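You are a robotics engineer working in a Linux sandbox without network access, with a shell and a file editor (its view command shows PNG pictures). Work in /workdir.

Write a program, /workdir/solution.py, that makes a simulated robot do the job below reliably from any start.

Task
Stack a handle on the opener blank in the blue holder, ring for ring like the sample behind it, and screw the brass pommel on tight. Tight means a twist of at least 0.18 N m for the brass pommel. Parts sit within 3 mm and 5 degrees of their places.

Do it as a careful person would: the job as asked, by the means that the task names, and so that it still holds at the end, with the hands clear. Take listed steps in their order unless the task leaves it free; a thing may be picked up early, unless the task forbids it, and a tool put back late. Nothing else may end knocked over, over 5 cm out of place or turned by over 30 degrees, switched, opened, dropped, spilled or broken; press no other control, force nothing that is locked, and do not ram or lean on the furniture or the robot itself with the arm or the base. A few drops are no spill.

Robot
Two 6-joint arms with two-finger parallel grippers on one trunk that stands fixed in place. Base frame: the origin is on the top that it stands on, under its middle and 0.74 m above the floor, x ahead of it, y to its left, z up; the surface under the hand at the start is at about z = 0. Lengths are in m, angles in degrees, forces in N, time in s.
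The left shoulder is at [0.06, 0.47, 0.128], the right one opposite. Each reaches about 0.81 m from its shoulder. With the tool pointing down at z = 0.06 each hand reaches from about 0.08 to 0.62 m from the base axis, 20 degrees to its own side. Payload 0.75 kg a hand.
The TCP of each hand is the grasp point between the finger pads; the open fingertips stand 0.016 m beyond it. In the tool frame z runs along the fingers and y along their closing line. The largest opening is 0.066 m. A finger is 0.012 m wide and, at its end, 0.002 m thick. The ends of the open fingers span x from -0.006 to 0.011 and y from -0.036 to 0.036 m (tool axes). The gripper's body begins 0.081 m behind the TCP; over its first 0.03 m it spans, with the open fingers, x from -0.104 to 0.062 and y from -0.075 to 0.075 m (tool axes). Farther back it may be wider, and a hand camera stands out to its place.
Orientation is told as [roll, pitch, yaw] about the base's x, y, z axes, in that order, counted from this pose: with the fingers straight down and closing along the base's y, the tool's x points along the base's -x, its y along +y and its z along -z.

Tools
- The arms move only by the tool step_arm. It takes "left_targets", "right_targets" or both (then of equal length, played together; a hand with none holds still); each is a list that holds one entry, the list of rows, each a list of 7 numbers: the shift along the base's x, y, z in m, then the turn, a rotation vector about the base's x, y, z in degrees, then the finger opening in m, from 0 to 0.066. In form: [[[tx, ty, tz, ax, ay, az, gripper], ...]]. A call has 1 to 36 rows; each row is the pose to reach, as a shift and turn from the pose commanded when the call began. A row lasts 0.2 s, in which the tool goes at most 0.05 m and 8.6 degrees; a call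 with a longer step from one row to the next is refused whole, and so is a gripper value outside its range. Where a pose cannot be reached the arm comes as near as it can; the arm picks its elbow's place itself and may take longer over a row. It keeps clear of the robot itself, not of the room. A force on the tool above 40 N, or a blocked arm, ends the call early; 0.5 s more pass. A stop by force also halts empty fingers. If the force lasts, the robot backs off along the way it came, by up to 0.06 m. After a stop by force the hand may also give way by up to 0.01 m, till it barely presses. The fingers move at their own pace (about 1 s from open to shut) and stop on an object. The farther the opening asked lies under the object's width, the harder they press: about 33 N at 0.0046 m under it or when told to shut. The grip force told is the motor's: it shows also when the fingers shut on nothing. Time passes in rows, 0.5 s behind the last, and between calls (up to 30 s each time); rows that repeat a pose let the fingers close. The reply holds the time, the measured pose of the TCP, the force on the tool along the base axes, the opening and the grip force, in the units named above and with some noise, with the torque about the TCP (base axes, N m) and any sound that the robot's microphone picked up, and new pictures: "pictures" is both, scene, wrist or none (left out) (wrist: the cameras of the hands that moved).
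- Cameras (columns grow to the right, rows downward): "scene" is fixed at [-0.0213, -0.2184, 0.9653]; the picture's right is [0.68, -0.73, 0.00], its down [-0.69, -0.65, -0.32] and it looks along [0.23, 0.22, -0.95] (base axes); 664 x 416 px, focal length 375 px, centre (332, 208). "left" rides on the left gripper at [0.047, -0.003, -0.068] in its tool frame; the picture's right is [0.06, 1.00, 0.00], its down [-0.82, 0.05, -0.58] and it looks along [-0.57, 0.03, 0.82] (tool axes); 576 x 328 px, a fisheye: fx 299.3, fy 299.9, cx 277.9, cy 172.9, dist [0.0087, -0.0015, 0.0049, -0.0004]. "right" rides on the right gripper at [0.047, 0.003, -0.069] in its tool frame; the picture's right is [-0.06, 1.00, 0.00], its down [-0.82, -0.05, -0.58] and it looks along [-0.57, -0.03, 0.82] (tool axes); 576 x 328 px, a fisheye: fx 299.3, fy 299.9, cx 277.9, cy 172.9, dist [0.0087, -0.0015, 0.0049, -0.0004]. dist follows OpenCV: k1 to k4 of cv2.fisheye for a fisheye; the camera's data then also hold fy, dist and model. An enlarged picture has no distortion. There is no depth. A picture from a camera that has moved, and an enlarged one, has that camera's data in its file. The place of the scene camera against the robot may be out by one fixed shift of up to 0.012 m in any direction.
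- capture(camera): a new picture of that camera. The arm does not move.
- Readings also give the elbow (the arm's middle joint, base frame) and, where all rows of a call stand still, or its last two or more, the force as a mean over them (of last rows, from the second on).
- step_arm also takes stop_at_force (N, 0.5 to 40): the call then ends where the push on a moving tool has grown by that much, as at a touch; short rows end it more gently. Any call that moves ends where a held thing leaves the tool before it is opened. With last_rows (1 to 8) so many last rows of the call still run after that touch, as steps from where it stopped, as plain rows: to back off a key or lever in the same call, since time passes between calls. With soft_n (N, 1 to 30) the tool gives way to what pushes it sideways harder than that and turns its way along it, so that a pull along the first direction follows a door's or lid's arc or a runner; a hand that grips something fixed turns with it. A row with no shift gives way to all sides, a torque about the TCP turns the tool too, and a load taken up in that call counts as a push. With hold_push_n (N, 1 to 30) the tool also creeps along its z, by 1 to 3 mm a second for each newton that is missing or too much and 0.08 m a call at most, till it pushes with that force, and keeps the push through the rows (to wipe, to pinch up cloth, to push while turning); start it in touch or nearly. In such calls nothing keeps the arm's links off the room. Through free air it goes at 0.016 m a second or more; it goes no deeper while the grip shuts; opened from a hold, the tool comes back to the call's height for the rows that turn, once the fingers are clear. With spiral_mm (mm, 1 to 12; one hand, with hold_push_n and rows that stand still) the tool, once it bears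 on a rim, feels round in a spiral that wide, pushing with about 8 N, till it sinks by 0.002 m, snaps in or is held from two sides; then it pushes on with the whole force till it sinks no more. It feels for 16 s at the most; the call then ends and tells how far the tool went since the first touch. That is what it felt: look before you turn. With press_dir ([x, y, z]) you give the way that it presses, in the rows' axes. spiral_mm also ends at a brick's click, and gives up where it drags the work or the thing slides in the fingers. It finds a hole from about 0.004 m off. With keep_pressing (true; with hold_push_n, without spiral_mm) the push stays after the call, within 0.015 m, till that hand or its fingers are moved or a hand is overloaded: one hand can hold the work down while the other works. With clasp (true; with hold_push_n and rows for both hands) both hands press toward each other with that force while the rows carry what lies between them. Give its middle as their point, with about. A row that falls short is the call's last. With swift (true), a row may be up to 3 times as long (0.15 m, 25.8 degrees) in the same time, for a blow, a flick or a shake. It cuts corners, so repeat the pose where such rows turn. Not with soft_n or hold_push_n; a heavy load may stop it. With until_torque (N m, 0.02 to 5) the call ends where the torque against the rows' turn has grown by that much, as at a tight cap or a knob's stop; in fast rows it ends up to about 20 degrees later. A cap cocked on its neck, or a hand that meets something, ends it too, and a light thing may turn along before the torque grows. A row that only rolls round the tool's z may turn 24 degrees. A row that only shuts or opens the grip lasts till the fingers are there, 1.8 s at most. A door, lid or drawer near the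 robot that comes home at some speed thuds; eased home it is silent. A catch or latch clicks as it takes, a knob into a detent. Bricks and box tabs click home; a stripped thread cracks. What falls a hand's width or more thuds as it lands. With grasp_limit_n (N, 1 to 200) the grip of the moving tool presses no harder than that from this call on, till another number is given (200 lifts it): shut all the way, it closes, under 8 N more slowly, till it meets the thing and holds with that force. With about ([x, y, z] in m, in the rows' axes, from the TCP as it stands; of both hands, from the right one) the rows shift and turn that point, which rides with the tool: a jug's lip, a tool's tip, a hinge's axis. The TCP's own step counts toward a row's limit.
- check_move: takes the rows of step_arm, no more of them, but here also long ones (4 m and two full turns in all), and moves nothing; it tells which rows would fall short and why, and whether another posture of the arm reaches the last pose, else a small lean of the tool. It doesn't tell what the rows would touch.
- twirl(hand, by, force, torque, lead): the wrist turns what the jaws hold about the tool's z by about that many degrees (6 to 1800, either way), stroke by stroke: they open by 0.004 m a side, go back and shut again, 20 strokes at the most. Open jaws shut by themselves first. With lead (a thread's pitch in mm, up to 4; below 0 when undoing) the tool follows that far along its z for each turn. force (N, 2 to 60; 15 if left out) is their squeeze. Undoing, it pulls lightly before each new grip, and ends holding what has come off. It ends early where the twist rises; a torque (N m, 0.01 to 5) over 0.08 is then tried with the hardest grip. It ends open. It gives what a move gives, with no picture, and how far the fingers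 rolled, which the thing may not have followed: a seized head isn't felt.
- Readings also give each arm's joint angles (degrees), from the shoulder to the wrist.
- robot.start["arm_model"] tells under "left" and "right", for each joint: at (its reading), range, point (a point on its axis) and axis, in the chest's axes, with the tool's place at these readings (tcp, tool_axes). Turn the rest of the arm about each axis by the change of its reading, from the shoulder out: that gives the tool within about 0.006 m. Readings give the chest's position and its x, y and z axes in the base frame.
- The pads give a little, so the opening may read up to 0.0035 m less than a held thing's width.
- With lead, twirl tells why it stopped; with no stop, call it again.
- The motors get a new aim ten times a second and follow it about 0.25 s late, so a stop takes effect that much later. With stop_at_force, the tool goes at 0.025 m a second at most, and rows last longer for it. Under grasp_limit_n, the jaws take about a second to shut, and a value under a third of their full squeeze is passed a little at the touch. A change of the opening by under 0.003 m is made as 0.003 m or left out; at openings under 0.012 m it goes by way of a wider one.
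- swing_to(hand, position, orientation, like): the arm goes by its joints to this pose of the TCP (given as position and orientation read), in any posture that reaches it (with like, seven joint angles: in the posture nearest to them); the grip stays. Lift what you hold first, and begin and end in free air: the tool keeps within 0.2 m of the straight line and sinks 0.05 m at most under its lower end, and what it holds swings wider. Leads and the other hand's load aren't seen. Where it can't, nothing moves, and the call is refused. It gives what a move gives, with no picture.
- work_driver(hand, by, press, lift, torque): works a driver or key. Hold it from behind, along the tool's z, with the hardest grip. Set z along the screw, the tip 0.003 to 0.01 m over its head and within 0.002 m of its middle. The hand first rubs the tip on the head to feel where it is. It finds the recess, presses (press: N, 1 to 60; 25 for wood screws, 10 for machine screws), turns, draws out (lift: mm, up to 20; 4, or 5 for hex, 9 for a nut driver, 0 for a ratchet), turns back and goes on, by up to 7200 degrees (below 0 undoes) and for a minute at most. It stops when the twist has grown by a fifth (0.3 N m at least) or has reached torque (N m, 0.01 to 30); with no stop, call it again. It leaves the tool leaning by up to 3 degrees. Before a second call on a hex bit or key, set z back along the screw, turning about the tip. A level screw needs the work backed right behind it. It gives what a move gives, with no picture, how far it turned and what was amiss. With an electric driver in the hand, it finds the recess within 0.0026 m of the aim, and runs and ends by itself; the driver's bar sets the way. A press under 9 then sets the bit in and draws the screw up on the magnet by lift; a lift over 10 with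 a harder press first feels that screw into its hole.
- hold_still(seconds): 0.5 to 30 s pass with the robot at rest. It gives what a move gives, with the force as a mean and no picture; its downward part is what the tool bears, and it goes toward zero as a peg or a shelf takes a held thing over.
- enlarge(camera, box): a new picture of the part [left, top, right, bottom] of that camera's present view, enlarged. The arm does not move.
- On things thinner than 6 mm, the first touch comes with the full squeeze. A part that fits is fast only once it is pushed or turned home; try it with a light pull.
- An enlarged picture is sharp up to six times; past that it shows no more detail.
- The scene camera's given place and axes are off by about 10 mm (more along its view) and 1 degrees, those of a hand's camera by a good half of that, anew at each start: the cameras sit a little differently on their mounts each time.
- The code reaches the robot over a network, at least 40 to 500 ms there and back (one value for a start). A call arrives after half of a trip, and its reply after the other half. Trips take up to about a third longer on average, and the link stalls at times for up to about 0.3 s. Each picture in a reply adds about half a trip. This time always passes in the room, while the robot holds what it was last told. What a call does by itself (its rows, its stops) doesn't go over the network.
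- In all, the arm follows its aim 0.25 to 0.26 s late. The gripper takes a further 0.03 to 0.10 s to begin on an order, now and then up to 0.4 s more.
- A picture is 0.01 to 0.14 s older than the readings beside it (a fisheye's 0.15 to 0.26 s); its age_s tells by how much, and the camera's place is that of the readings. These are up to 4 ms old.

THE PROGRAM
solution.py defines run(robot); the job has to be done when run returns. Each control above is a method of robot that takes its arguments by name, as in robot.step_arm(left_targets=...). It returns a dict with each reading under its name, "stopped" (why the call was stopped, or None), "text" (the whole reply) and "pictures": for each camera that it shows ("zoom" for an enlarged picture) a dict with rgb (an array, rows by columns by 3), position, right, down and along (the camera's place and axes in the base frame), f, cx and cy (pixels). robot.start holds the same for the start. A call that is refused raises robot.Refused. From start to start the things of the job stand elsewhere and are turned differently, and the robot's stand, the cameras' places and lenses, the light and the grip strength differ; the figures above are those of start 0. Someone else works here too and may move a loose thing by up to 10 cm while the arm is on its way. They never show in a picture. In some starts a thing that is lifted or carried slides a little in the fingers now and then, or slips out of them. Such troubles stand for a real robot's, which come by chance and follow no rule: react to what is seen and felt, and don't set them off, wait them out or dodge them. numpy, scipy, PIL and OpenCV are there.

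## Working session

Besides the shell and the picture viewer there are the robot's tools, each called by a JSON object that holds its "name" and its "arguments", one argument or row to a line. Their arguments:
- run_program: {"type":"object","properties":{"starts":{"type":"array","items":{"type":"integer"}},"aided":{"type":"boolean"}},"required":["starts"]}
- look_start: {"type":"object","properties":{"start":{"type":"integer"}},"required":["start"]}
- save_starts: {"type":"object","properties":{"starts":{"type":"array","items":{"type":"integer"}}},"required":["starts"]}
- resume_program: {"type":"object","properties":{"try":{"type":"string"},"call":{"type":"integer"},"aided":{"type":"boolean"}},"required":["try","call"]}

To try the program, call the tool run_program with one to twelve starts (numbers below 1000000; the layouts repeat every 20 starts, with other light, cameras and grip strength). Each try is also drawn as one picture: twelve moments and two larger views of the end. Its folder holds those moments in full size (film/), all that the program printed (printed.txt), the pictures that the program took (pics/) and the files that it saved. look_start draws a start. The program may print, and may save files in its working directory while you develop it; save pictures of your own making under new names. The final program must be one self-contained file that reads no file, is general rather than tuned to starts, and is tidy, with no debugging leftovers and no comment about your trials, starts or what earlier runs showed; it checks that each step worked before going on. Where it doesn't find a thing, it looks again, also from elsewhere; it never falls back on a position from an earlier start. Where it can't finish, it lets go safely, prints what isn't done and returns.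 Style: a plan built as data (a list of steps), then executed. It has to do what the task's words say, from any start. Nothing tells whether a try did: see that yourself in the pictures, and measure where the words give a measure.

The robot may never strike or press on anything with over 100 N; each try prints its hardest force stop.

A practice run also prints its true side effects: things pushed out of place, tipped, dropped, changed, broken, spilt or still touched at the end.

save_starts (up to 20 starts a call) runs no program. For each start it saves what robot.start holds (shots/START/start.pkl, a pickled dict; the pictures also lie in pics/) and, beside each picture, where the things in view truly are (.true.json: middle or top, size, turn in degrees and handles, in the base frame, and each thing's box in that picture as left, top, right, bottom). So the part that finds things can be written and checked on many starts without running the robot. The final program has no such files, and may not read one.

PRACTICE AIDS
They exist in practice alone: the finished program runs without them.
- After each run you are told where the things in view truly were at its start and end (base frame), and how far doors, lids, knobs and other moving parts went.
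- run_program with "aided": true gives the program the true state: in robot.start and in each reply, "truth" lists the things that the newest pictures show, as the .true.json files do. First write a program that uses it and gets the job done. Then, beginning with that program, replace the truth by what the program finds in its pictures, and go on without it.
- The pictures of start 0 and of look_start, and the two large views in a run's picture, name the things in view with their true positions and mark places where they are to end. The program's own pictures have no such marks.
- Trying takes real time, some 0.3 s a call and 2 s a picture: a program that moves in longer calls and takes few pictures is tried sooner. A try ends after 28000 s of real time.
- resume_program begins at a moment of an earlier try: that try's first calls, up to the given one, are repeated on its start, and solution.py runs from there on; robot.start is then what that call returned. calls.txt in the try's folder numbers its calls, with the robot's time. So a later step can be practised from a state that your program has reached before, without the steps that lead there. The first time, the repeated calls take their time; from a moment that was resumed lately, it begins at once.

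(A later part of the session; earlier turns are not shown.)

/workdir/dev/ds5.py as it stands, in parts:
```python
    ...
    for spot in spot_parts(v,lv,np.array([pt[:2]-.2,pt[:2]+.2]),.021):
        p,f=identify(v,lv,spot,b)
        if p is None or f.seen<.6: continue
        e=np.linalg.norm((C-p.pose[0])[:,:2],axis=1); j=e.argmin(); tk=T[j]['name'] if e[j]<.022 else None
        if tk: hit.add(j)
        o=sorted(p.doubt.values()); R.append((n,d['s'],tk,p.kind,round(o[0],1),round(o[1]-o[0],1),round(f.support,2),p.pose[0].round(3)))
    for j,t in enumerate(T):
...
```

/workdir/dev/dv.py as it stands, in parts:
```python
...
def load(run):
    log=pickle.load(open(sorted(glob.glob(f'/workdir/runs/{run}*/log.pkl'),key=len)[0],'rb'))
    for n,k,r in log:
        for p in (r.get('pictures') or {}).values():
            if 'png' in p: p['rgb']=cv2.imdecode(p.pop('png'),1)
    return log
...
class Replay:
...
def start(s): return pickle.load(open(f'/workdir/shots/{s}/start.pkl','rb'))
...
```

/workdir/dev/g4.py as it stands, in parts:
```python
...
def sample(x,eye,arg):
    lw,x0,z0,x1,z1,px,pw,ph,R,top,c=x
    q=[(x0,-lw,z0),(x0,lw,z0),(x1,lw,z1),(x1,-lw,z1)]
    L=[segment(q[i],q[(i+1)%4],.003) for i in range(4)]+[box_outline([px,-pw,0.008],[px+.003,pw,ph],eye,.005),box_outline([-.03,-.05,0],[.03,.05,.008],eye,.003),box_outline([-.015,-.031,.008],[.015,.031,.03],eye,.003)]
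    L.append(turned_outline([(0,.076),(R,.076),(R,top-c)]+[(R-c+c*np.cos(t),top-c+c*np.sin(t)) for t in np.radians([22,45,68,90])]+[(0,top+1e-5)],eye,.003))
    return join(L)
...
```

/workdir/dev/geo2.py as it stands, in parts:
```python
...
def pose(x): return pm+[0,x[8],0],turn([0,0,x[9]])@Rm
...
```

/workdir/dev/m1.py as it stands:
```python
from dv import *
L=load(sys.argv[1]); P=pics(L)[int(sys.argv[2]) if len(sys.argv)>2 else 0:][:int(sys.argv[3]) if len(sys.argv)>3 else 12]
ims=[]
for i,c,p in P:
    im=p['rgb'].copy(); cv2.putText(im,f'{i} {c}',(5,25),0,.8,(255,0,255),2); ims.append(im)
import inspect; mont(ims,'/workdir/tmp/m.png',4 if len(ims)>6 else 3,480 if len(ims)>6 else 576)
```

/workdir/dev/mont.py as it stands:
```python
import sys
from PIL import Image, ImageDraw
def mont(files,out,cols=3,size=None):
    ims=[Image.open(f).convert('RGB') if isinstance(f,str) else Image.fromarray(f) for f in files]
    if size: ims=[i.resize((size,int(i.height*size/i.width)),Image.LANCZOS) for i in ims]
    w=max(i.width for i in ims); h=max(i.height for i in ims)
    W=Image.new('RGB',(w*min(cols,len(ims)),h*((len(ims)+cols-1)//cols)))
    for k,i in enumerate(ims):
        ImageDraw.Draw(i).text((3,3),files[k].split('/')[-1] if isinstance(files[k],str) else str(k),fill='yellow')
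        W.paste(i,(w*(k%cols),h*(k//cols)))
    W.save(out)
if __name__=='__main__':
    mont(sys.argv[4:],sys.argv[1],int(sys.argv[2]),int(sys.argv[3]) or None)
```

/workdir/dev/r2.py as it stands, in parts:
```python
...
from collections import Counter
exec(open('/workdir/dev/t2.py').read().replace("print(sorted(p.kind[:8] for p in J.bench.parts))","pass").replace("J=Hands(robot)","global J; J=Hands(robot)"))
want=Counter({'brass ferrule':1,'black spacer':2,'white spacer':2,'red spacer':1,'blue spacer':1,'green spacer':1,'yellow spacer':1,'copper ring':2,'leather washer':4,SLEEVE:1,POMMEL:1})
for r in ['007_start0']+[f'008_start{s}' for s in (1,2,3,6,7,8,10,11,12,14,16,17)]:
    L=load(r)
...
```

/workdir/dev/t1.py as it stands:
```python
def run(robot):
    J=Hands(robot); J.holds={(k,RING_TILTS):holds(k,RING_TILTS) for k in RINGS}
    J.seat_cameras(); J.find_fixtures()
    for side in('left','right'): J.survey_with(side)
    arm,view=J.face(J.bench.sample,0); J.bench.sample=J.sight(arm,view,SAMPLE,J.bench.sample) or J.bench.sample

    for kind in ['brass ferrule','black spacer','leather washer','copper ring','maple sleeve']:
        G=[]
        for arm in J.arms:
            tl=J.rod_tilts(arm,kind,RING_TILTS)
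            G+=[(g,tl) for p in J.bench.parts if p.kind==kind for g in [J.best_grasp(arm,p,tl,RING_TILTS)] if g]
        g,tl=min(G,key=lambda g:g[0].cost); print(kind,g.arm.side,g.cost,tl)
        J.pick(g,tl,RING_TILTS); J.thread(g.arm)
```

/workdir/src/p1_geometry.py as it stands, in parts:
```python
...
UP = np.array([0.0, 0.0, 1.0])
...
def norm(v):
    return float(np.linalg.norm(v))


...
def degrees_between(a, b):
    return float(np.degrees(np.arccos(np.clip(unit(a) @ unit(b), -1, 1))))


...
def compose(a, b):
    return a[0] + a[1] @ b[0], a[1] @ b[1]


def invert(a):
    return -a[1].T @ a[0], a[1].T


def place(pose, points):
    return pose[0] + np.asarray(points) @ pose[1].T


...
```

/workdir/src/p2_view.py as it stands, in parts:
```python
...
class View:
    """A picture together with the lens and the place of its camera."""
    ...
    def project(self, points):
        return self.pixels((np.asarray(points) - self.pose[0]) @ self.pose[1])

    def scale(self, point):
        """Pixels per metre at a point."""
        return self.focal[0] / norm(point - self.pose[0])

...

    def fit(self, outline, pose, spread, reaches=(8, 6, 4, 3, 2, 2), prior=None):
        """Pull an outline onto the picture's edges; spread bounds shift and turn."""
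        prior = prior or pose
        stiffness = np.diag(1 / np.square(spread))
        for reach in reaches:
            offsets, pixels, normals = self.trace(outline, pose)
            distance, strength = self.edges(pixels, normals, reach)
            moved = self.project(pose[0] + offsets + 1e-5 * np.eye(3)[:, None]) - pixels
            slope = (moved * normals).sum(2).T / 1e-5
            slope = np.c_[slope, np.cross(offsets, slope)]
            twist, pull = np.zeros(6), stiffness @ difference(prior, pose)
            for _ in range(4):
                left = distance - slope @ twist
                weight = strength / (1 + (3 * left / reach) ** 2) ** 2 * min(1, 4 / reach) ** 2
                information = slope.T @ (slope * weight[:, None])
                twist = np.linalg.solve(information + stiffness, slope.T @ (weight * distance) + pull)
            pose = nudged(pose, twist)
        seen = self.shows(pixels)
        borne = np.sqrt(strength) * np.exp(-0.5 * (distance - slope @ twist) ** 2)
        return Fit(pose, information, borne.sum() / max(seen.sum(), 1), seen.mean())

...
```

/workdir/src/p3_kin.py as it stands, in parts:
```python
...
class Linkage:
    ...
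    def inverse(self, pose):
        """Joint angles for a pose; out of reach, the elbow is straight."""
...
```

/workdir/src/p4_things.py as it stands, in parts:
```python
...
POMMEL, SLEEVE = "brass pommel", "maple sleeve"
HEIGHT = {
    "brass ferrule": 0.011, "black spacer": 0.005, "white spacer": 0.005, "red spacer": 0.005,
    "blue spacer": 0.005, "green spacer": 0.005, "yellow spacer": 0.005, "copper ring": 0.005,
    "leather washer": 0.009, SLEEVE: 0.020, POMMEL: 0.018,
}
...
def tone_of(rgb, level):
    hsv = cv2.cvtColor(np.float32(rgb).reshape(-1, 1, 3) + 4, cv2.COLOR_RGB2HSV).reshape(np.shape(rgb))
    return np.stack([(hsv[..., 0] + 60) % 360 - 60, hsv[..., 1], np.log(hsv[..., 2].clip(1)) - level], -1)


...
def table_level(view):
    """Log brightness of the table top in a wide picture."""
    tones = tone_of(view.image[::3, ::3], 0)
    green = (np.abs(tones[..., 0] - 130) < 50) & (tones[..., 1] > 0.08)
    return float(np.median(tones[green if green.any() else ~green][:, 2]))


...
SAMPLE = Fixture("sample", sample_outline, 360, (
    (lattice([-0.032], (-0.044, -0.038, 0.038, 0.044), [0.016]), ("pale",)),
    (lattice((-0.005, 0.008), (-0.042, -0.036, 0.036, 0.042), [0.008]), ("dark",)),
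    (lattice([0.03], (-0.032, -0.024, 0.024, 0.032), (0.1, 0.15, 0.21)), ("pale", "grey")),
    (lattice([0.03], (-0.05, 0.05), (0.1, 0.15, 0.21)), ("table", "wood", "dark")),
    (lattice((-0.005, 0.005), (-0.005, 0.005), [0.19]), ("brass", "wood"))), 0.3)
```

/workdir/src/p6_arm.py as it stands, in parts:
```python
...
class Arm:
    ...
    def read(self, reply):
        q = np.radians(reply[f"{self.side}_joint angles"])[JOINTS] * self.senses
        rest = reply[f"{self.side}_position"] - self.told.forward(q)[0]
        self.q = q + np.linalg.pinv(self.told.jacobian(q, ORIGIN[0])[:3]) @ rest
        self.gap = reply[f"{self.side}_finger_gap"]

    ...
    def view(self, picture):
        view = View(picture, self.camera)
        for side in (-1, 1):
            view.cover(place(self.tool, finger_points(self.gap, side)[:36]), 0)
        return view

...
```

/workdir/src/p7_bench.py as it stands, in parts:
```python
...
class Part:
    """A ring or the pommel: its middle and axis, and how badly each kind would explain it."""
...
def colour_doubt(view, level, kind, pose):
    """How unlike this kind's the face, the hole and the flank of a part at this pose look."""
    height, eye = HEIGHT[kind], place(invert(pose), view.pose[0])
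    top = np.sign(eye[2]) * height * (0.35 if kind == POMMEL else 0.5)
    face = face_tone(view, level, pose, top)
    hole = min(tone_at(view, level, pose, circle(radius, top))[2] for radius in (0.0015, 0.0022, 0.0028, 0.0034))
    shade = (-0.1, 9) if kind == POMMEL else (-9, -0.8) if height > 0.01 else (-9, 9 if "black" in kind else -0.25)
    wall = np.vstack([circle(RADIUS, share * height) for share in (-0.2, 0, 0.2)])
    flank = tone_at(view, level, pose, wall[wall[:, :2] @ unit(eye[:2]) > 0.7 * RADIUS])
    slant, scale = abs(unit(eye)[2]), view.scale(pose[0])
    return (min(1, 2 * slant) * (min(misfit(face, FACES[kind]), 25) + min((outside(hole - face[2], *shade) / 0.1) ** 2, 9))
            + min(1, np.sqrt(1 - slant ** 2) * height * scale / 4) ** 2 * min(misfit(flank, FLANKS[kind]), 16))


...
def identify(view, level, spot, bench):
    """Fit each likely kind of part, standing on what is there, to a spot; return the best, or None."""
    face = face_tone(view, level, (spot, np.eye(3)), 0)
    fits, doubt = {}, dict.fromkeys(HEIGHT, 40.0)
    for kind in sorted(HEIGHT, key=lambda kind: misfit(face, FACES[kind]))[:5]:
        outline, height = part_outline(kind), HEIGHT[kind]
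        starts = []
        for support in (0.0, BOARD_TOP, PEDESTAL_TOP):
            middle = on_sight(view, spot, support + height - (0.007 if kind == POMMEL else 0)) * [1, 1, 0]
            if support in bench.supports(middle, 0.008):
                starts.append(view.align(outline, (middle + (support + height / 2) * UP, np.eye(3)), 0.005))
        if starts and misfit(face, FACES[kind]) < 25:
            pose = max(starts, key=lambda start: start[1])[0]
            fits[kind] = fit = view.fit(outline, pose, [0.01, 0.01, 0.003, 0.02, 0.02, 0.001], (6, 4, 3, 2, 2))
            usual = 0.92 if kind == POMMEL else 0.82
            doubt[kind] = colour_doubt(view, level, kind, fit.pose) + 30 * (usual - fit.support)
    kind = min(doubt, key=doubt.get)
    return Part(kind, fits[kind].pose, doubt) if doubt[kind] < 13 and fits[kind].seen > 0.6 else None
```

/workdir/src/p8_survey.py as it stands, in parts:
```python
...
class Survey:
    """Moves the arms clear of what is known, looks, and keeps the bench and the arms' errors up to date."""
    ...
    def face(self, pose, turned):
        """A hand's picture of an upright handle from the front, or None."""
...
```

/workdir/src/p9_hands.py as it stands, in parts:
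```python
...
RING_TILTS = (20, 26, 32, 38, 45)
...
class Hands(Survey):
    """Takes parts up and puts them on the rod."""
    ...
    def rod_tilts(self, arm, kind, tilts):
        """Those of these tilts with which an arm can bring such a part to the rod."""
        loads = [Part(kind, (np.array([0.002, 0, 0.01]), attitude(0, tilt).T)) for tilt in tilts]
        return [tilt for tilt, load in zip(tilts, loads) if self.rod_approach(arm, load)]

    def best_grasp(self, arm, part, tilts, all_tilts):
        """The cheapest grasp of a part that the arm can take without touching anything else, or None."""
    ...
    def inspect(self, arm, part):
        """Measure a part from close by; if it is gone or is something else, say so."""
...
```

View /workdir/tmp/m.png

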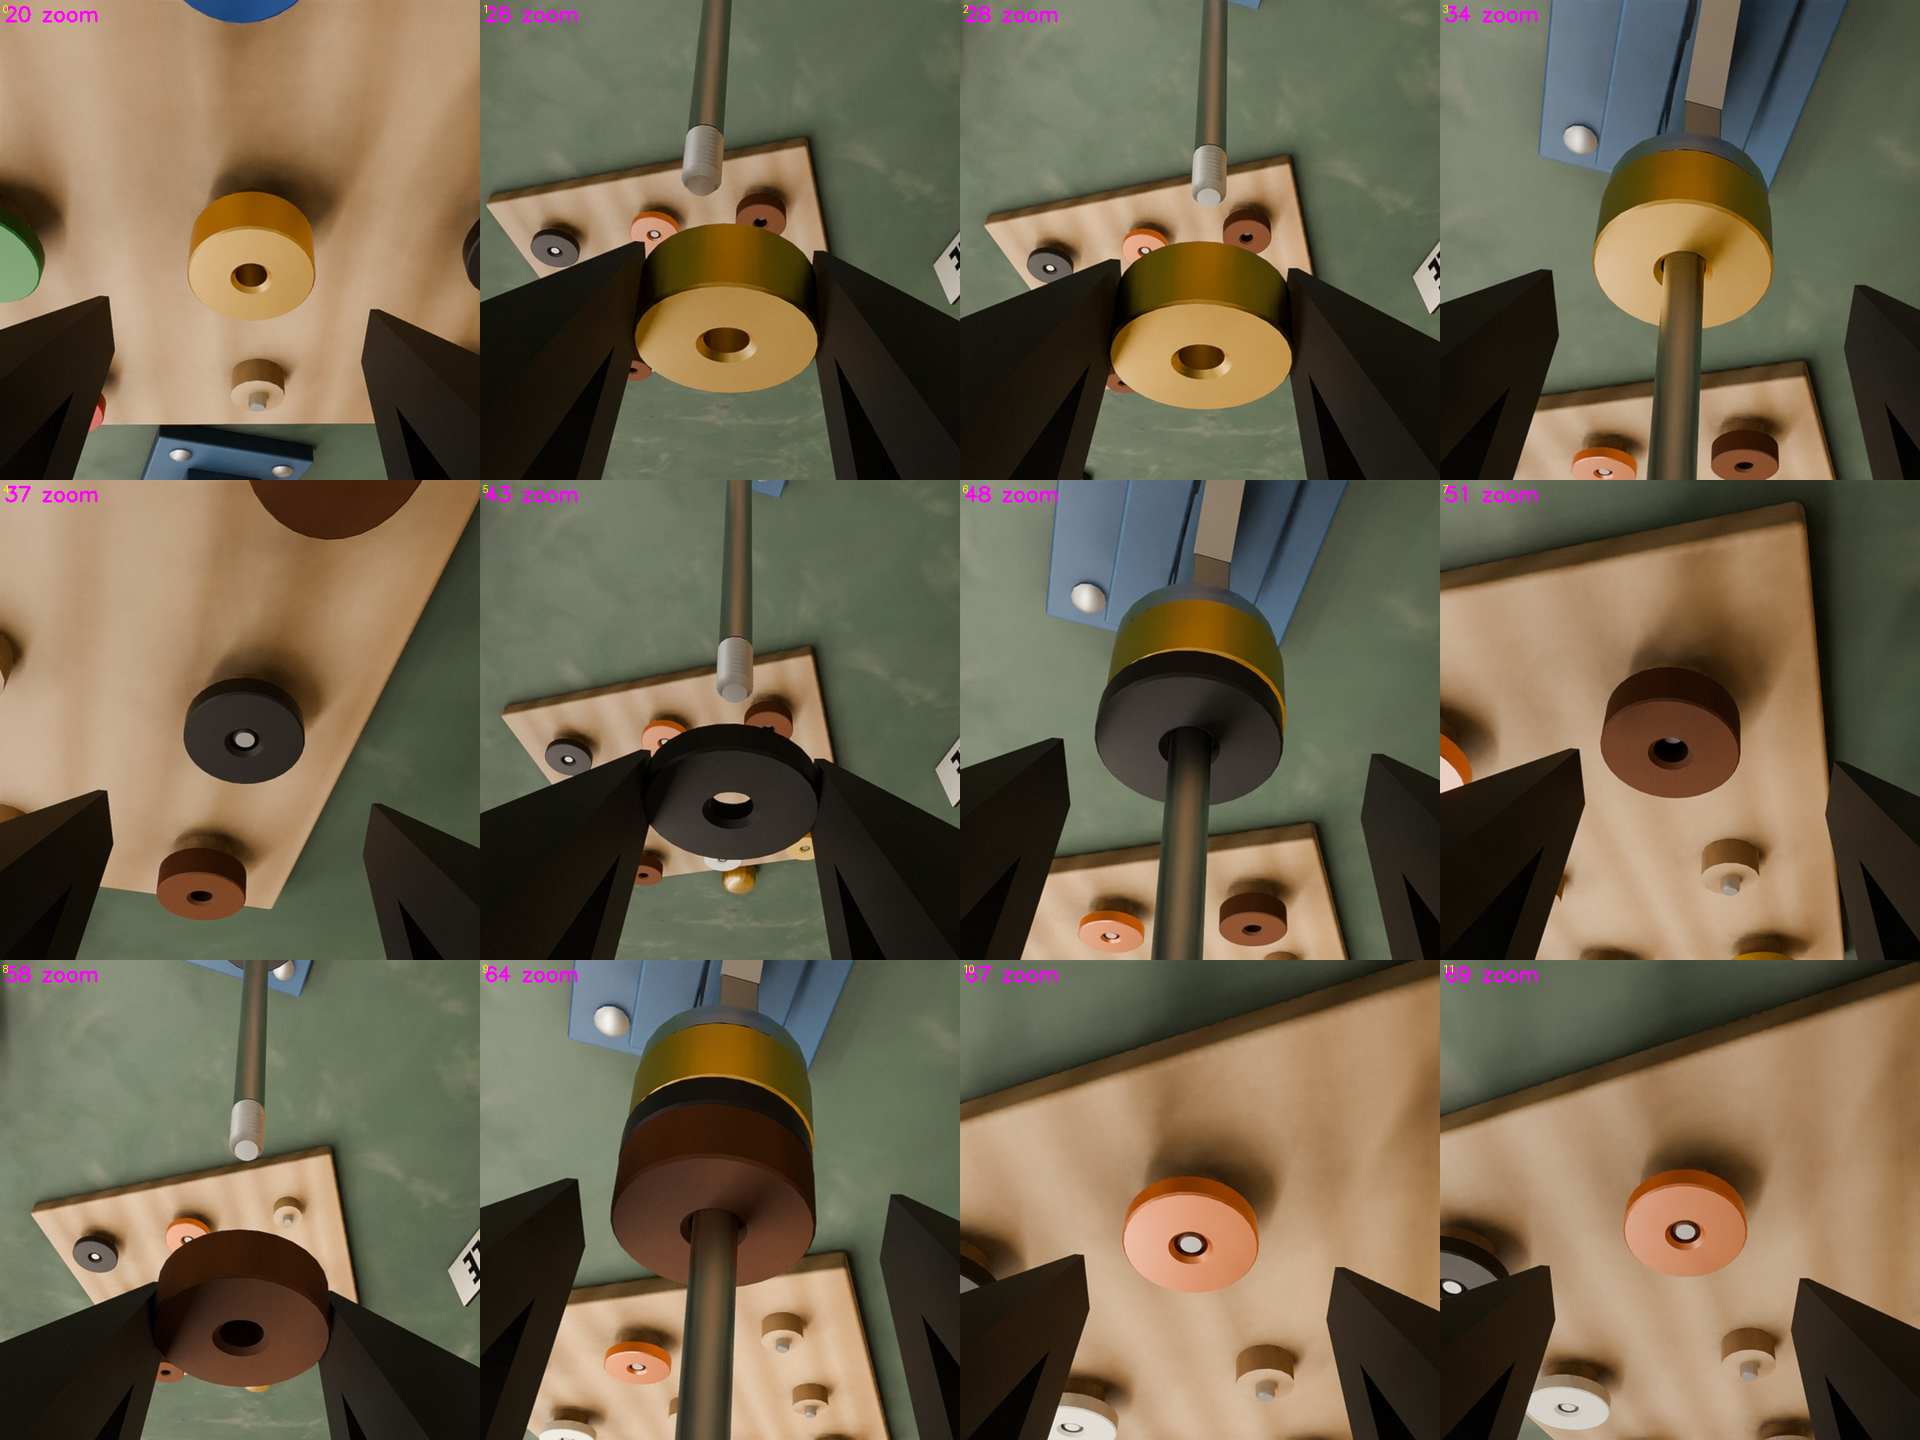

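```bash
cd /workdir/dev; cat > vb.py <<'E'
from dv import *
import dv,inspect
def verbose_colour():
    src=inspect.getsource(dv.colour_doubt).replace("    return (min(1, 2","    if scale>1500: print('      ',kind,'face',face.round(2),'hole %.2f'%(hole-face[2]),'flank',flank.round(2),'slant %.2f'%slant)\n    return (min(1, 2"); exec(src,dv.__dict__)
    src=inspect.getsource(dv.identify).replace("    return Part(kind","    if view.scale(spot)>1500: print('   spot',spot,[(k[:8],round(float(doubt[k]),1),round(fits[k].support,2)) for k in fits])\n    return Part(kind"); exec(src,dv.__dict__)
def replay(prog,r):
    exec(open(f'/workdir/dev/{prog}.py').read().replace("J=Hands(robot)","global J; J=Hands(robot)"),dv.__dict__)
    try: dv.run(Replay(load(r)))
    except (End,Exception) as e: print('ENDED',repr(e))
    return dv.J
E
cat > r3.py <<'E'
from vb import *
_i=Hands.inspect
def insp(self,arm,part):
    print('inspect',part.kind,part.pose[0],'level %.2f'%arm.level); return _i(self,arm,part)
Hands.inspect=insp
verbose_colour()
replay('t1','009_start0')
E
python3 r3.py | sed -n '/inspect/,$p'; cd ..; python3 dev/m1.py 009_start0 11
```

```text
inspect brass ferrule [0.3933 0.1794 0.0237] level 4.62
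       brass ferrule face [38.66  0.94  0.46] hole -1.16 flank [36.23  0.97  0.31] slant 0.72
       brass pommel face [38.53  0.92  0.47] hole -0.01 flank [36.19  0.97  0.37] slant 0.72
       yellow spacer face [38.81  0.94  0.46] hole -1.10 flank [36.24  0.96  0.36] slant 0.72
   spot [0.3973 0.1884 0.0293] [('brass fe', 16.3, np.float64(0.29)), ('brass po', 16.6, np.float64(0.43)), ('yellow s', 33.2, np.float64(0.28))]
       maple sleeve face [32.18  0.35  0.62] hole -0.37 flank [32.37  0.36  0.59] slant 0.60
       brass ferrule face [33.14  0.42  0.52] hole -0.68 flank [32.24  0.36  0.59] slant 0.61
       copper ring face [32.62  0.33  0.64] hole -0.40 flank [33.35  0.55  0.2 ] slant 0.58
       yellow spacer face [32.62  0.33  0.64] hole -0.40 flank [33.35  0.55  0.2 ] slant 0.58
       brass pommel face [32.06  0.37  0.62] hole -0.11 flank [32.63  0.46  0.42] slant 0.57
   spot [0.4143 0.1564 0.0293] [('maple sl', 25.8, np.float64(0.31)), ('brass fe', 32.3, np.float64(0.33)), ('copper r', 21.3, np.float64(0.38)), ('yellow s', 26.6, np.float64(0.38)), ('brass po', 44.2, np.float64(0.29))]
       brass pommel face [32.37  0.54  0.28] hole 0.01 flank [32.18  0.55  0.2 ] slant 0.83
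       brass ferrule face [32.    0.53  0.28] hole 0.05 flank [31.42  0.47  0.38] slant 0.87
       leather washer face [32.26  0.52  0.27] hole 0.05 flank [31.58  0.46  0.37] slant 0.86
       copper ring face [32.42  0.52  0.27] hole 0.03 flank [29.79  0.45  0.34] slant 0.86
       maple sleeve face [33.    0.54  0.25] hole 0.09 flank [33.57  0.45  0.44] slant 0.87
   spot [0.3813 0.2184 0.0293] [('brass po', 30.6, np.float64(0.27)), ('brass fe', 45.5, np.float64(0.18)), ('leather ', 49.7, np.float64(0.2)), ('copper r', 46.1, np.float64(0.18)), ('maple sl', 42.4, np.float64(0.2))]
ENDED Setback("the brass ferrule isn't where it was")
```

View /workdir/tmp/m.png

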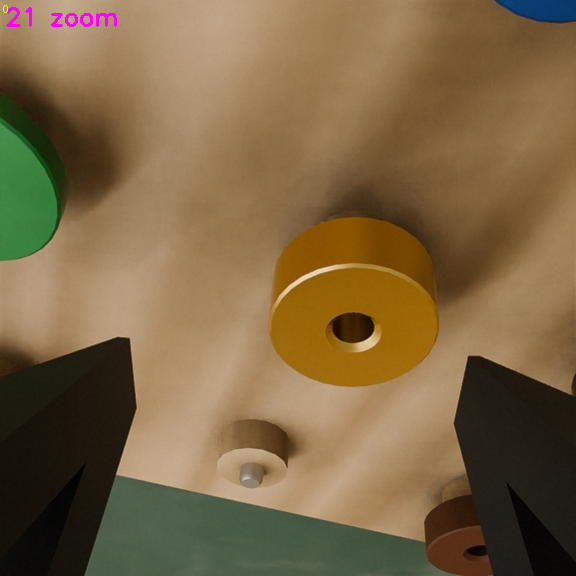

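```bash
cd /workdir; python3 - <<'E'
import re
p='src/p2_view.py'; s=open(p).read()
s=s.replace("def fit(self, outline, pose, spread, reaches=(8, 6, 4, 3, 2, 2), prior=None):","def fit(self, outline, pose, spread, prior=None):")
s=s.replace("""        for reach in reaches:
            offsets,""","""        scale = self.scale(pose[0])
        fine = max(2, 0.00045 * scale)
        for reach in [*np.geomspace(max(8, 0.003 * scale), fine, 6), fine]:
            offsets,""")
s=s.replace("min(1, 4 / reach) ** 2","min(1, 2 * fine / reach) ** 2").replace("np.exp(-0.5 * (distance - slope @ twist) ** 2)","np.exp(-2 * ((distance - slope @ twist) / fine) ** 2)")
open(p,'w').write(s)
for p in ('src/p7_bench.py','src/p8_survey.py','src/p9_hands.py'):
    s=open(p).read()
    s=re.sub(r", \((\d+, )+2, 2\)","",s)
    open(p,'w').write(s)
E
grep -n "\.fit(" src/*.py | cut -c1-170; cd dev;  python3 r3.py | sed -n '/inspect/,$p' | cut -c1-200 | grep -v face; sed -i 's/p,f=identify(v,lv,spot,b)/p=identify(v,lv,spot,b)/; s/if p is None or f.seen<.6: continue/if p is None: continue/; s/round(f.support,2)/0/' ds5.py; python3 ds5.py
```

```text
src/p6_arm.py:81:        best = max((view.fit(fingers, pose, [0.01] * 3 + [0.005] * 3) for pose in starts), key=lambda fit: fit.support)
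src/p7_bench.py:208:            fits[kind] = fit = view.fit(outline, pose, [0.01, 0.01, 0.003, 0.02, 0.02, 0.001])
src/p8_survey.py:93:        fit = max((view.fit(fixture.outline, pose, [0.01] * 3 + [0.04] * 3)
src/p9_hands.py:136:        level = view.fit(outline, part.pose, [0.01, 0.01, 0.004, 0.01, 0.01, 0.001],
src/p9_hands.py:180:            fit = view.fit(outline, view.align(outline, start, 0.008)[0], [0.003] * 3 + [0.1] * 3)
src/p9_hands.py:197:            fits.append(view.fit(outline, start, [0.01, 0.01, 0.002, 0.01, 0.01, 0.001],
inspect brass ferrule [0.3933 0.1794 0.0236] level 4.62
   spot [0.3973 0.1884 0.0292] [('brass fe', -2.8, np.float64(0.92)), ('brass po', 14.2, np.float64(0.52)), ('yellow s', 32.0, np.float64(0.32))]
ENDED End('22 step_arm')
missed 8 2 red spacer [0.049 0.127 0.02 ]
0.8238288118289068 s per view
419 doubt [ 0.6    2.92   4.646 11.   ] margin [0.1   2.108 4.98 ] sup [0. 0. 0.]
8 2 None red spacer -0.1 40.1 0 [0.059 0.106 0.016]
19 6 yellow spacer maple sleeve 3.9 1.8 0 [ 0.156 -0.285  0.013]
26 8 None white spacer 7.5 9.5 0 [ 0.327 -0.08   0.003]
46 16 leather washer copper ring 4.8 1.9 0 [ 0.097 -0.222  0.018]
2 false
```

```bash
cd /workdir; cat > solution.py <<'E'
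def run(robot):
    r=robot.capture(camera='left')
    print([t for t in r['truth'] if 'copper' in t['name']], robot.start['left_position'])
    robot.enlarge(camera='left',box=[200,60,380,240])
    for k in range(3):
        r=robot.step_arm(left_targets=[[[0,.01*j,.015*j,0,0,0,0] for j in (1,2)]],pictures='wrist')
        print(r['stopped'],r['left_position'],r['left_finger_gap'],[(t['centre'],t['tilt']) for t in r['truth'] if 'copper' in t['name']])
    robot.enlarge(camera='left',box=[200,60,380,240])
E
```

```text
(no output)
```

{"name": "resume_program", "arguments": {
  "try": "009_start7",
  "call": 73,
  "aided": true
}}

```text
start 7: the program ran to its end; ended at 135 s after 6 calls; force stops 0; side effects: none; picture: runs/010_start7/film.png
truly, at the start (base frame, m): brass ferrule middle [0.123, 0.253, 0.023], turned -71.0 degrees; black spacer middle [0.108, -0.114, 0.02], turned -60.0 degrees; red spacer middle [0.087, 0.179, 0.02], turned -71.0 degrees; white spacer middle [0.216, -0.186, 0.02], turned -60.0 degrees; leather washer middle [0.159, 0.326, 0.022], turned -71.0 degrees; leather washer middle [0.165, -0.215, 0.022], turned -60.0 degrees; copper ring middle [0.049, 0.289, 0.02], turned -71.0 degrees; maple sleeve middle [0.319, 0.198, 0.01], turned -10.0 degrees; copper ring middle [0.158, -0.085, 0.02], turned -60.0 degrees; leather washer middle [0.197, 0.217, 0.022], turned -71.0 degrees; leather washer middle [0.208, -0.056, 0.022], turned -60.0 degrees; white spacer middle [0.137, -0.164, 0.02], turned -60.0 degrees; blue spacer middle [0.104, 0.308, 0.02], turned -71.0 degrees; black spacer middle [0.178, 0.272, 0.02], turned -71.0 degrees; brass pommel middle [0.237, -0.223, 0.009], turned -119.0 degrees;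 opener blank middle [0.15, 0.1, 0.1], turned -90.0 degrees
truly, at the end (base frame, m): black spacer middle [0.108, -0.113, 0.02], turned -60.0 degrees; red spacer middle [0.088, 0.18, 0.02], turned -71.0 degrees; white spacer middle [0.216, -0.185, 0.02], turned -60.0 degrees; leather washer middle [0.159, 0.327, 0.022], turned -71.0 degrees; leather washer middle [0.166, -0.213, 0.022], turned -60.0 degrees; copper ring middle [0.05, 0.289, 0.02], turned -71.0 degrees; maple sleeve middle [0.319, 0.198, 0.01], turned -10.0 degrees; copper ring middle [0.152, -0.046, 0.008], turned 76.0 degrees; leather washer middle [0.197, 0.218, 0.022], turned -71.0 degrees; leather washer middle [0.15, 0.1, 0.097], turned -68.0 degrees; white spacer middle [0.137, -0.163, 0.02], turned -60.0 degrees; blue spacer middle [0.104, 0.308, 0.02], turned -71.0 degrees; brass pommel middle [0.237, -0.223, 0.009], turned -119.0 degrees; opener blank middle [0.15, 0.1, 0.1], turned -90.0 degrees; right ring board middle [0.187, -0.134, 0.011], turned -60.0 degrees; yellow spacer middle [0.266, -0.156, 0.02], turned -60.0 degrees
[{'name': 'copper ring', 'centre': [0.05, 0.289, 0.02], 'size': [0.026, 0.026, 0.005], 'yaw': -71.0, 'tilt': 0, 'foot_top_z': [0.017, 0.022]}, {'name': 'copper ring', 'centre': [0.158, -0.085, 0.047], 'size': [0.026, 0.026, 0.005], 'yaw': -61.0, 'tilt': 0, 'foot_top_z': [0.044, 0.049]}] [0.1558, -0.0893, 0.0633]
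stopped in row 2 (left hand): the held thing left the tool; the commanded pose is now the measured one [0.1561, -0.0751, 0.1022] 0.0 [([0.05, 0.289, 0.02], 0), ([0.152, -0.046, 0.008], 153)]
None [0.1553, -0.0597, 0.1212] 0.0 [([0.05, 0.289, 0.02], 0), ([0.152, -0.046, 0.008], 153)]
None [0.1559, -0.0397, 0.1526] 0.0 [([0.05, 0.289, 0.02], 0), ([0.152, -0.046, 0.008], 153)]
```

```bash
cd /workdir; ls runs/010_start7/pics/ | grep png | tail -8; python3 dev/mont.py tmp/m.png 2 576 $(ls runs/010_start7/pics/*zoom*.png | tail -2)
```

```text
094_left.png
095_zoom.png
096_left.png
097_left.png
098_left.png
099_zoom.png
```

View /workdir/tmp/m.png

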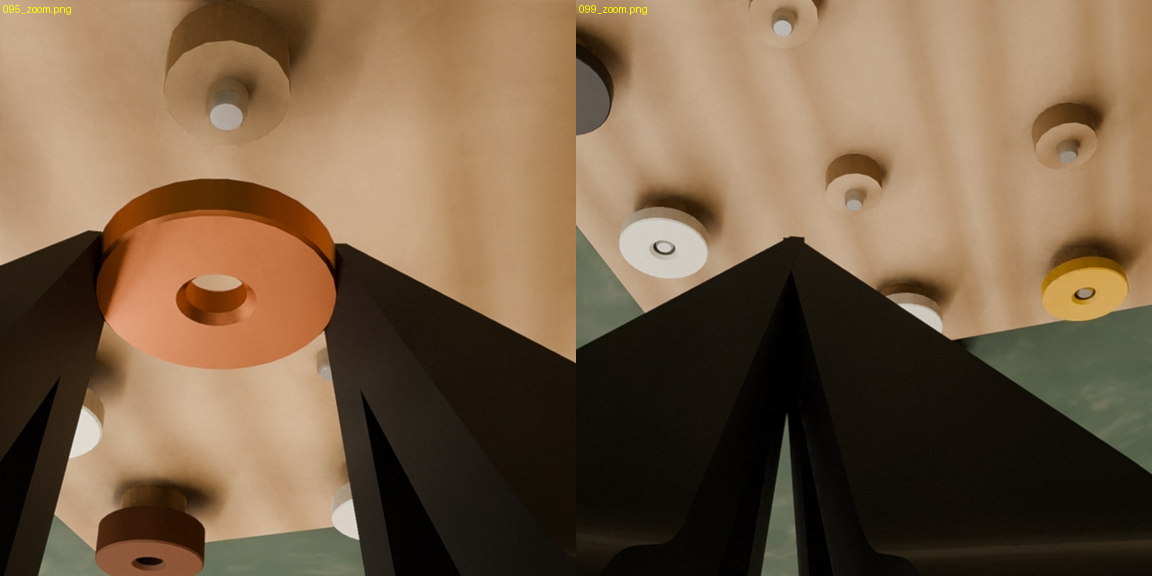

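```bash
cd /workdir/dev; cat > ss1.py <<'E'
from vb import *
S=[]
_s=Survey.sight
def sight(self,arm,view,fixture,near=None):
    r=_s(self,arm,view,fixture,near)
    if fixture is SAMPLE: S.append((view.__dict__|{'_grain':{}},arm.level,r,self.sightings[-1].relative,table_level(view)))
    return r
Survey.sight=sight
import io,contextlib
for r in ['007_start0']+[f'008_start{s}' for s in (1,2,3,6,7,8,11,12,14,17)]:
    with contextlib.redirect_stdout(io.StringIO()): replay('t2',r)
    print(r,len(S),S[-1][2] and S[-1][2][0],S[-1][1],S[-1][4],compose(S[-1][0]['pose'],S[-1][3])[0])
pickle.dump(S,open('/workdir/tmp/ss.pkl','wb'))
E
python3 ss1.py; cat > ss2.py <<'E'
from ds import *
S=pickle.load(open('/workdir/tmp/ss.pkl','rb')); ims=[]
for vd,lv,P,rel,_ in S:
    v=View.__new__(View); v.__dict__=vd; P=compose(v.pose,rel)
    e=place(invert(P),v.pose[0]); a=np.arctan2(e[1],e[0])+np.linspace(-1.5,1.5,130); z=np.arange(.21,.065,-.0002)
    A,Z=np.meshgrid(a,z); im=v.sample(v.project(place(P,np.stack([.013*np.cos(A),.013*np.sin(A),Z],-1)))).astype(np.uint8).copy()
    for h in .076+np.cumsum([0,11,5,5,5,9,9,5,20,5,9,9,5,5,5,18])/1000: im[int((.21-h)/.0002),:12]=(255,0,255)
    ims.append(im)
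cv2.imwrite('/workdir/tmp/m.png',np.hstack(ims)[...,::-1])
E
python3 ss2.py
```

```text
007_start0 1 [ 0.4577 -0.1302  0.    ] 4.653960227966309 4.6151204109191895 [ 0.4577 -0.1302  0.0011]
008_start1 2 [ 0.3043 -0.0746  0.    ] 4.7004804611206055 4.532599449157715 [ 0.3043 -0.0746  0.0004]
008_start2 3 [ 0.4016 -0.1248  0.    ] 4.584967613220215 4.488636493682861 [ 0.4016 -0.1248  0.0014]
008_start3 4 [ 0.5075 -0.2223  0.    ] 4.762174129486084 4.553876876831055 [ 0.5075 -0.2223  0.0015]
008_start6 5 [ 0.4068 -0.1793  0.    ] 4.9416422843933105 4.852030277252197 [ 0.4068 -0.1793  0.0016]
008_start7 6 [ 0.3575 -0.0336  0.    ] 4.574710845947266 4.595119953155518 [ 0.3575 -0.0336  0.0006]
008_start8 7 [ 0.3562 -0.1325  0.    ] 4.553876876831055 4.521788597106934 [ 0.3562 -0.1325  0.0009]
008_start11 8 [ 0.5121 -0.1754  0.    ] 4.532599449157715 4.532599449157715 [ 0.5121 -0.1754  0.0014]
008_start12 9 [ 0.5024 -0.0774  0.    ] 4.644391059875488 4.584967613220215 [ 0.5024 -0.0774  0.0011]
008_start14 10 [ 0.4541 -0.0745  0.    ] 4.634728908538818 4.488636493682861 [ 0.4541 -0.0745  0.0018]
008_start17 11 [ 0.4623 -0.0282  0.    ] 4.6151204109191895 4.543294906616211 [ 0.4623 -0.0282  0.0005]
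```

View /workdir/tmp/m.png

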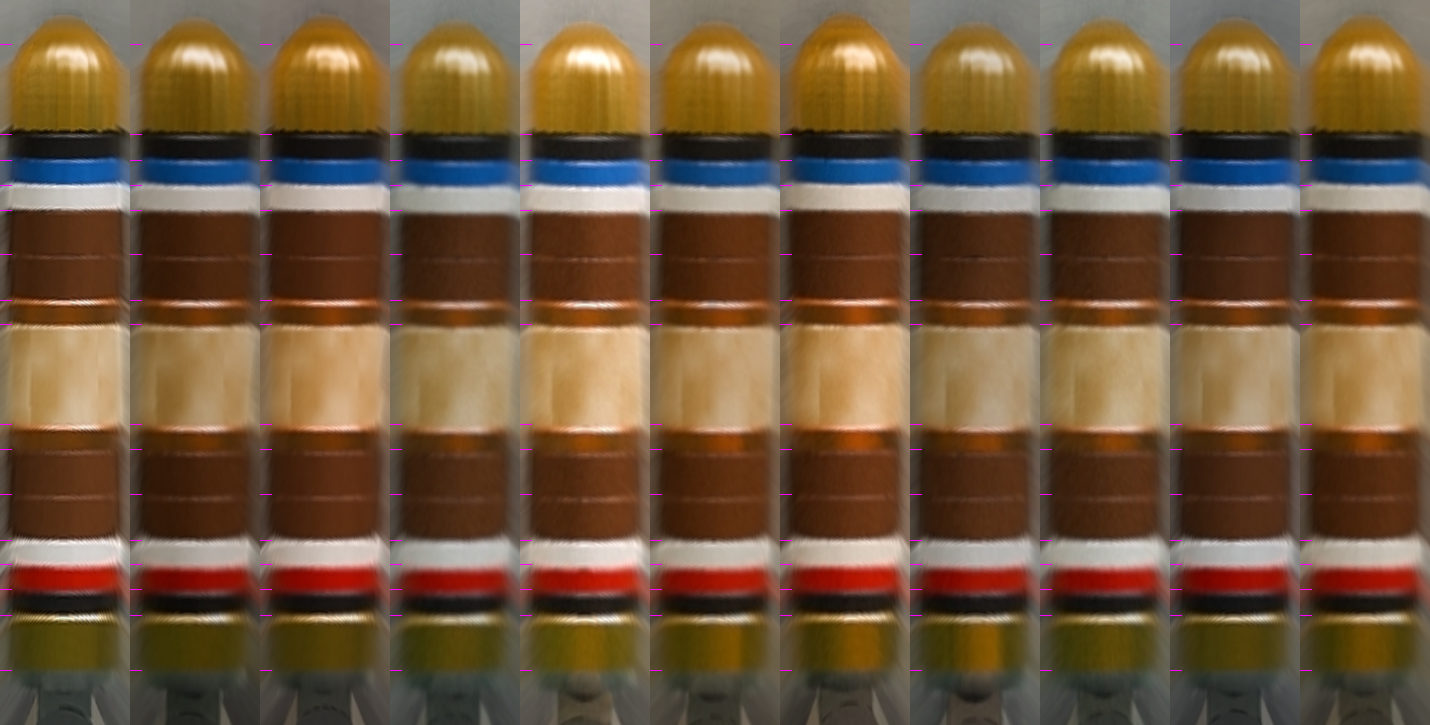

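```bash
cd /workdir/dev; cat > ss3.py <<'E'
from ds import *
S=pickle.load(open('/workdir/tmp/ss.pkl','rb')); G={}
SEQ=['brass ferrule','black spacer','red spacer','white spacer','leather washer','leather washer','copper ring',SLEEVE,'copper ring','leather washer','leather washer','white spacer','blue spacer','black spacer',POMMEL]
for vd,lv,P,rel,l2 in S:
    v=View.__new__(View); v.__dict__=vd; P=compose(v.pose,rel)
    e=place(invert(P),v.pose[0]); a=np.arctan2(e[1],e[0])+np.linspace(-.8,.8,17); z0=.0755
    for i,k in enumerate(SEQ):
        A,Z=np.meshgrid(a,z0+np.linspace(.0015,min(HEIGHT[k]-.0015,.009 if k==POMMEL else 1),6)); z0+=HEIGHT[k]
        G.setdefault((i,k),[]).append(tone_of(np.median(v.sample(v.project(place(P,np.stack([.013*np.cos(A),.013*np.sin(A),Z],-1)))),(0,1)),l2))
for k,T in G.items(): T=np.array(T); print(k,*[np.percentile(T[:,i],[0,50,100]).round(2 if i else 0) for i in range(3)])
E
python3 ss3.py; cat > r4.py <<'E'
from vb import *
_i=Hands.measure_load
def ml(self,arm,view):
    e=arm.load.pose; _i(self,arm,view); p=arm.load.pose
    print('load',arm.load.kind,e[0]*1000,'->',p[0]*1000,'tilt',degrees_between(e[1][:,2],p[1][:,2]).__round__(1))
    view.covered[:]=0; dv.colour_doubt(view,arm.level,arm.load.kind,compose(arm.tool,p))
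Hands.measure_load=ml
_t=Hands.measure_tip
def mt(self,view):
    _t(self,view); print('tip',self.bench.tip*1000)
Hands.measure_tip=mt
verbose_colour()
replay('t1','009_start7')
E
python3 r4.py | sed -n '/^brass ferrule left/,$p' | sed 's/np.float64//g' | grep -A1 -E "load|tip|spot|left" | grep -v '^--' | cut -c1-170
```

```text
(0, 'brass ferrule') [40. 47. 49.] [0.81 0.86 0.92] [-0.26 -0.12  0.16]
(1, 'black spacer') [23. 32. 39.] [0.11 0.32 0.44] [-1.49 -1.19 -1.  ]
(2, 'red spacer') [4. 6. 7.] [0.95 0.96 0.97] [0.31 0.49 0.63]
(3, 'white spacer') [ 0. 34. 63.] [0.   0.08 0.14] [0.53 0.68 0.86]
(4, 'leather washer') [22. 24. 25.] [0.68 0.74 0.79] [-0.34 -0.14  0.01]
(5, 'leather washer') [22. 24. 25.] [0.7  0.76 0.8 ] [-0.33 -0.14  0.  ]
(6, 'copper ring') [27. 29. 30.] [0.81 0.87 0.92] [-0.07  0.06  0.34]
(7, 'maple sleeve') [32. 35. 38.] [0.39 0.45 0.52] [0.5  0.65 0.81]
(8, 'copper ring') [27. 29. 30.] [0.83 0.87 0.91] [0.02 0.09 0.26]
(9, 'leather washer') [22. 24. 25.] [0.7  0.76 0.79] [-0.3  -0.17 -0.  ]
(10, 'leather washer') [22. 24. 25.] [0.69 0.74 0.8 ] [-0.28 -0.23 -0.05]
(11, 'white spacer') [27. 35. 72.] [0.01 0.08 0.15] [0.55 0.67 0.83]
(12, 'blue spacer') [209. 210. 212.] [0.84 0.89 0.92] [0.23 0.35 0.42]
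(13, 'black spacer') [  5.  33. 271.] [0.03 0.08 0.25] [-1.37 -1.3  -1.1 ]
(14, 'brass pommel') [39. 41. 43.] [0.77 0.84 0.88] [0.13 0.24 0.33]
brass ferrule left 0.002148073196008511 [20, 26, 32, 38, 45]
       brass ferrule face [35.97  0.48  0.64] hole -1.09 flank [34.68  0.97  0.35] slant 0.74
   spot [0.1207 0.2526 0.0308] [('brass fe', -2.5, (0.91)), ('yellow s', 9.5, (0.82)), ('brass po', 10.5, (0.71)), ('maple sl', 18.5, (0.82)), ('copper r', 25.1, (0.82))]
load brass ferrule [1.5374 0.     7.7333] -> [1.5027 0.5518 8.1157] tilt 0.4
       brass ferrule face [36.52  0.57  0.53] hole -0.92 flank [44.06  0.94 -0.15] slant 0.62
tip [147.7751  98.7411 193.6901]
load brass ferrule [1.5027 0.5518 8.1157] -> [1.5137 0.5471 8.1153] tilt 0.0
       brass ferrule face [36.18  0.54  0.63] hole -0.89 flank [43.8   0.95 -0.06] slant 0.62
tip [148.0204  98.838  193.4503]
black spacer left 0.0015196233921517433 [20, 26, 32, 38, 45]
       black spacer face [27.94  0.22 -0.73] hole -0.95 flank [30.02  0.59 -1.31] slant 0.74
   spot [0.1758 0.2693 0.0213] [('black sp', -0.6, (0.84))]
load black spacer [ 3.738   0.     11.5364] -> [ 3.4092  0.5747 11.5688] tilt 0.3
       black spacer face [26.42  0.2  -0.69] hole -1.76 flank [43.25  0.4  -1.77] slant 0.64
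tip [148.9337  98.8735 193.7731]
leather washer left 0.0007151070297214801 [20, 26, 32, 38, 45]
       leather washer face [21.91  0.65  0.05] hole -2.44 flank [21.66  0.82 -1.04] slant 0.72
   spot [ 0.2039 -0.0632  0.0249] [('leather ', -1.2, (0.89)), ('copper r', 28.7, (0.8))]
load leather washer [ 6.2241  0.     10.5716] -> [ 6.2297  0.5391 10.8628] tilt 0.5
       leather washer face [20.33  0.56 -0.13] hole -2.06 flank [24.96  0.82 -0.64] slant 0.65
tip [147.793   99.0853 193.8872]
copper ring left 2.121867755194696 [20, 26, 32, 38, 45]
       copper ring face [21.7   0.47  0.74] hole -0.54 flank [24.71  0.97  0.3 ] slant 0.73
   spot [ 0.1538 -0.0947  0.0175] [('copper r', 2.3, (0.91)), ('maple sl', 15.2, (0.8)), ('red spac', 23.3, (0.91)), ('brass fe', 36.2, (0.82)), ('brass po', 43.7, (0.45)
       copper ring face [22.17  0.5   0.65] hole -0.67 flank [25.09  0.97  0.26] slant 0.75
   spot [ 0.1533 -0.0869  0.0257] [('copper r', 2.2, (0.91)), ('maple sl', 13.1, (0.79)), ('leather ', 14.9, (0.82)), ('red spac', 25.9, (0.91)), ('brass fe', 32.8, (0.82
ENDED Setback('stopped in row 4 (left hand): the held thing left the tool; the commanded pose is now the measured one')
```

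```bash
cd /workdir/dev; cat > r5.py <<'E'
from vb import *
J=replay('t1','009_start7')
for arm in J.arms:
    tl=J.rod_tilts(arm,'black spacer',RING_TILTS); print(arm.side,tl)
    for p in J.bench.parts:
        if p.kind==POMMEL: continue
        t=time.time(); g=J.best_grasp(arm,p,tl,RING_TILTS)
        print('  ',p.kind,p.pose[0],'r %.2f'%norm((p.pose[0]-arm.told.shoulder)[:2]),g and ('%.2f'%g.cost,round(degrees_between(g.pose[1][:,2],-UP)),np.degrees(arm.linkage.inverse(g.pose)).round()),'%.1fs'%(time.time()-t))
E
python3 r5.py | tail -n +6
```

```text
left [20, 26, 32, 38, 45]
   blue spacer [0.1016 0.3053 0.0212] r 0.17 ('0.84', 20, array([-100.,  -18.,  152.,   28.,   54., -123.])) 0.1s
   green spacer [0.0656 0.2304 0.0181] r 0.24 ('0.00', 20, array([-90., -19., 154.,   5.,  24.,  -1.])) 0.1s
   leather washer [0.1934 0.2142 0.0238] r 0.29 ('0.00', 20, array([-64.,  -9., 144.,   5.,  25.,  -1.])) 0.1s
   red spacer [0.0847 0.1749 0.0178] r 0.30 ('0.00', 21, array([-87.,  -8., 144.,   6.,  23.,  -2.])) 0.1s
   copper ring [0.0476 0.2854 0.0131] r 0.19 ('2.28', 20, array([-102.,  -31.,  162.,   17.,   30.,  -30.])) 0.5s
   leather washer [0.1563 0.3238 0.0235] r 0.17 ('0.54', 20, array([-72., -33., 162.,  26.,  37., -54.])) 0.1s
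   maple sleeve [0.3149 0.1948 0.0135] r 0.38 ('0.57', 20, array([-48.,   6., 128.,   5.,  26.,  -1.])) 0.1s
   white spacer [ 0.1383 -0.1748  0.0221] r 0.65 ('0.00', 20, array([-84.,  57.,  38.,   4.,  65.,  -0.])) 0.1s
   white spacer [ 0.2175 -0.1947  0.0217] r 0.68 ('1.86', 38, array([-85.,  60.,  37.,  34.,  57., -54.])) 0.2s
   yellow spacer [ 0.2676 -0.1641  0.019 ] r 0.67 ('0.50', 25, array([-73.,  56.,  41.,   4.,  57.,  -1.])) 0.0s
   black spacer [ 0.1072 -0.123   0.0184] r 0.59 ('0.00', 19, array([-86.,  42.,  66.,   3.,  52.,   0.])) 0.1s
   leather washer [ 0.1679 -0.2242  0.0237] r 0.70 ('1.62', 38, array([-85.,  57.,  43.,  17.,  43., -22.])) 0.1s
right [20, 26, 32, 38, 45]
   blue spacer [0.1016 0.3053 0.0212] r 0.78 None 0.1s
   green spacer [0.0656 0.2304 0.0181] r 0.70 ('1.62', 37, array([ 85.,  56.,  44.,  19.,  45., -22.])) 0.1s
   leather washer [0.1934 0.2142 0.0238] r 0.70 None 1.2s
   red spacer [0.0847 0.1749 0.0178] r 0.65 ('1.37', 19, array([ 85.,  57.,  36.,  10.,  68., -15.])) 0.2s
   copper ring [0.0476 0.2854 0.0131] r 0.76 None 0.1s
   leather washer [0.1563 0.3238 0.0235] r 0.80 None 0.1s
   maple sleeve [0.3149 0.1948 0.0135] r 0.71 ('2.08', 38, array([67., 58., 40.,  6., 44., -1.])) 0.1s
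   white spacer [ 0.1383 -0.1748  0.0221] r 0.31 ('0.00', 20, array([ 73.,  -8., 142.,   7.,  26.,  -2.])) 0.1s
   white spacer [ 0.2175 -0.1947  0.0217] r 0.32 ('0.00', 20, array([ 58.,  -6., 140.,   7.,  26.,  -2.])) 0.1s
   yellow spacer [ 0.2676 -0.1641  0.019 ] r 0.37 ('0.00', 21, array([ 54.,   3., 130.,   7.,  27.,  -2.])) 0.1s
   black spacer [ 0.1072 -0.123   0.0184] r 0.35 ('0.00', 21, array([ 80.,  -0., 134.,   8.,  26.,  -3.])) 0.1s
   leather washer [ 0.1679 -0.2242  0.0237] r 0.27 ('0.00', 20, array([ 65., -14., 149.,   5.,  26.,  -0.])) 0.1s
```

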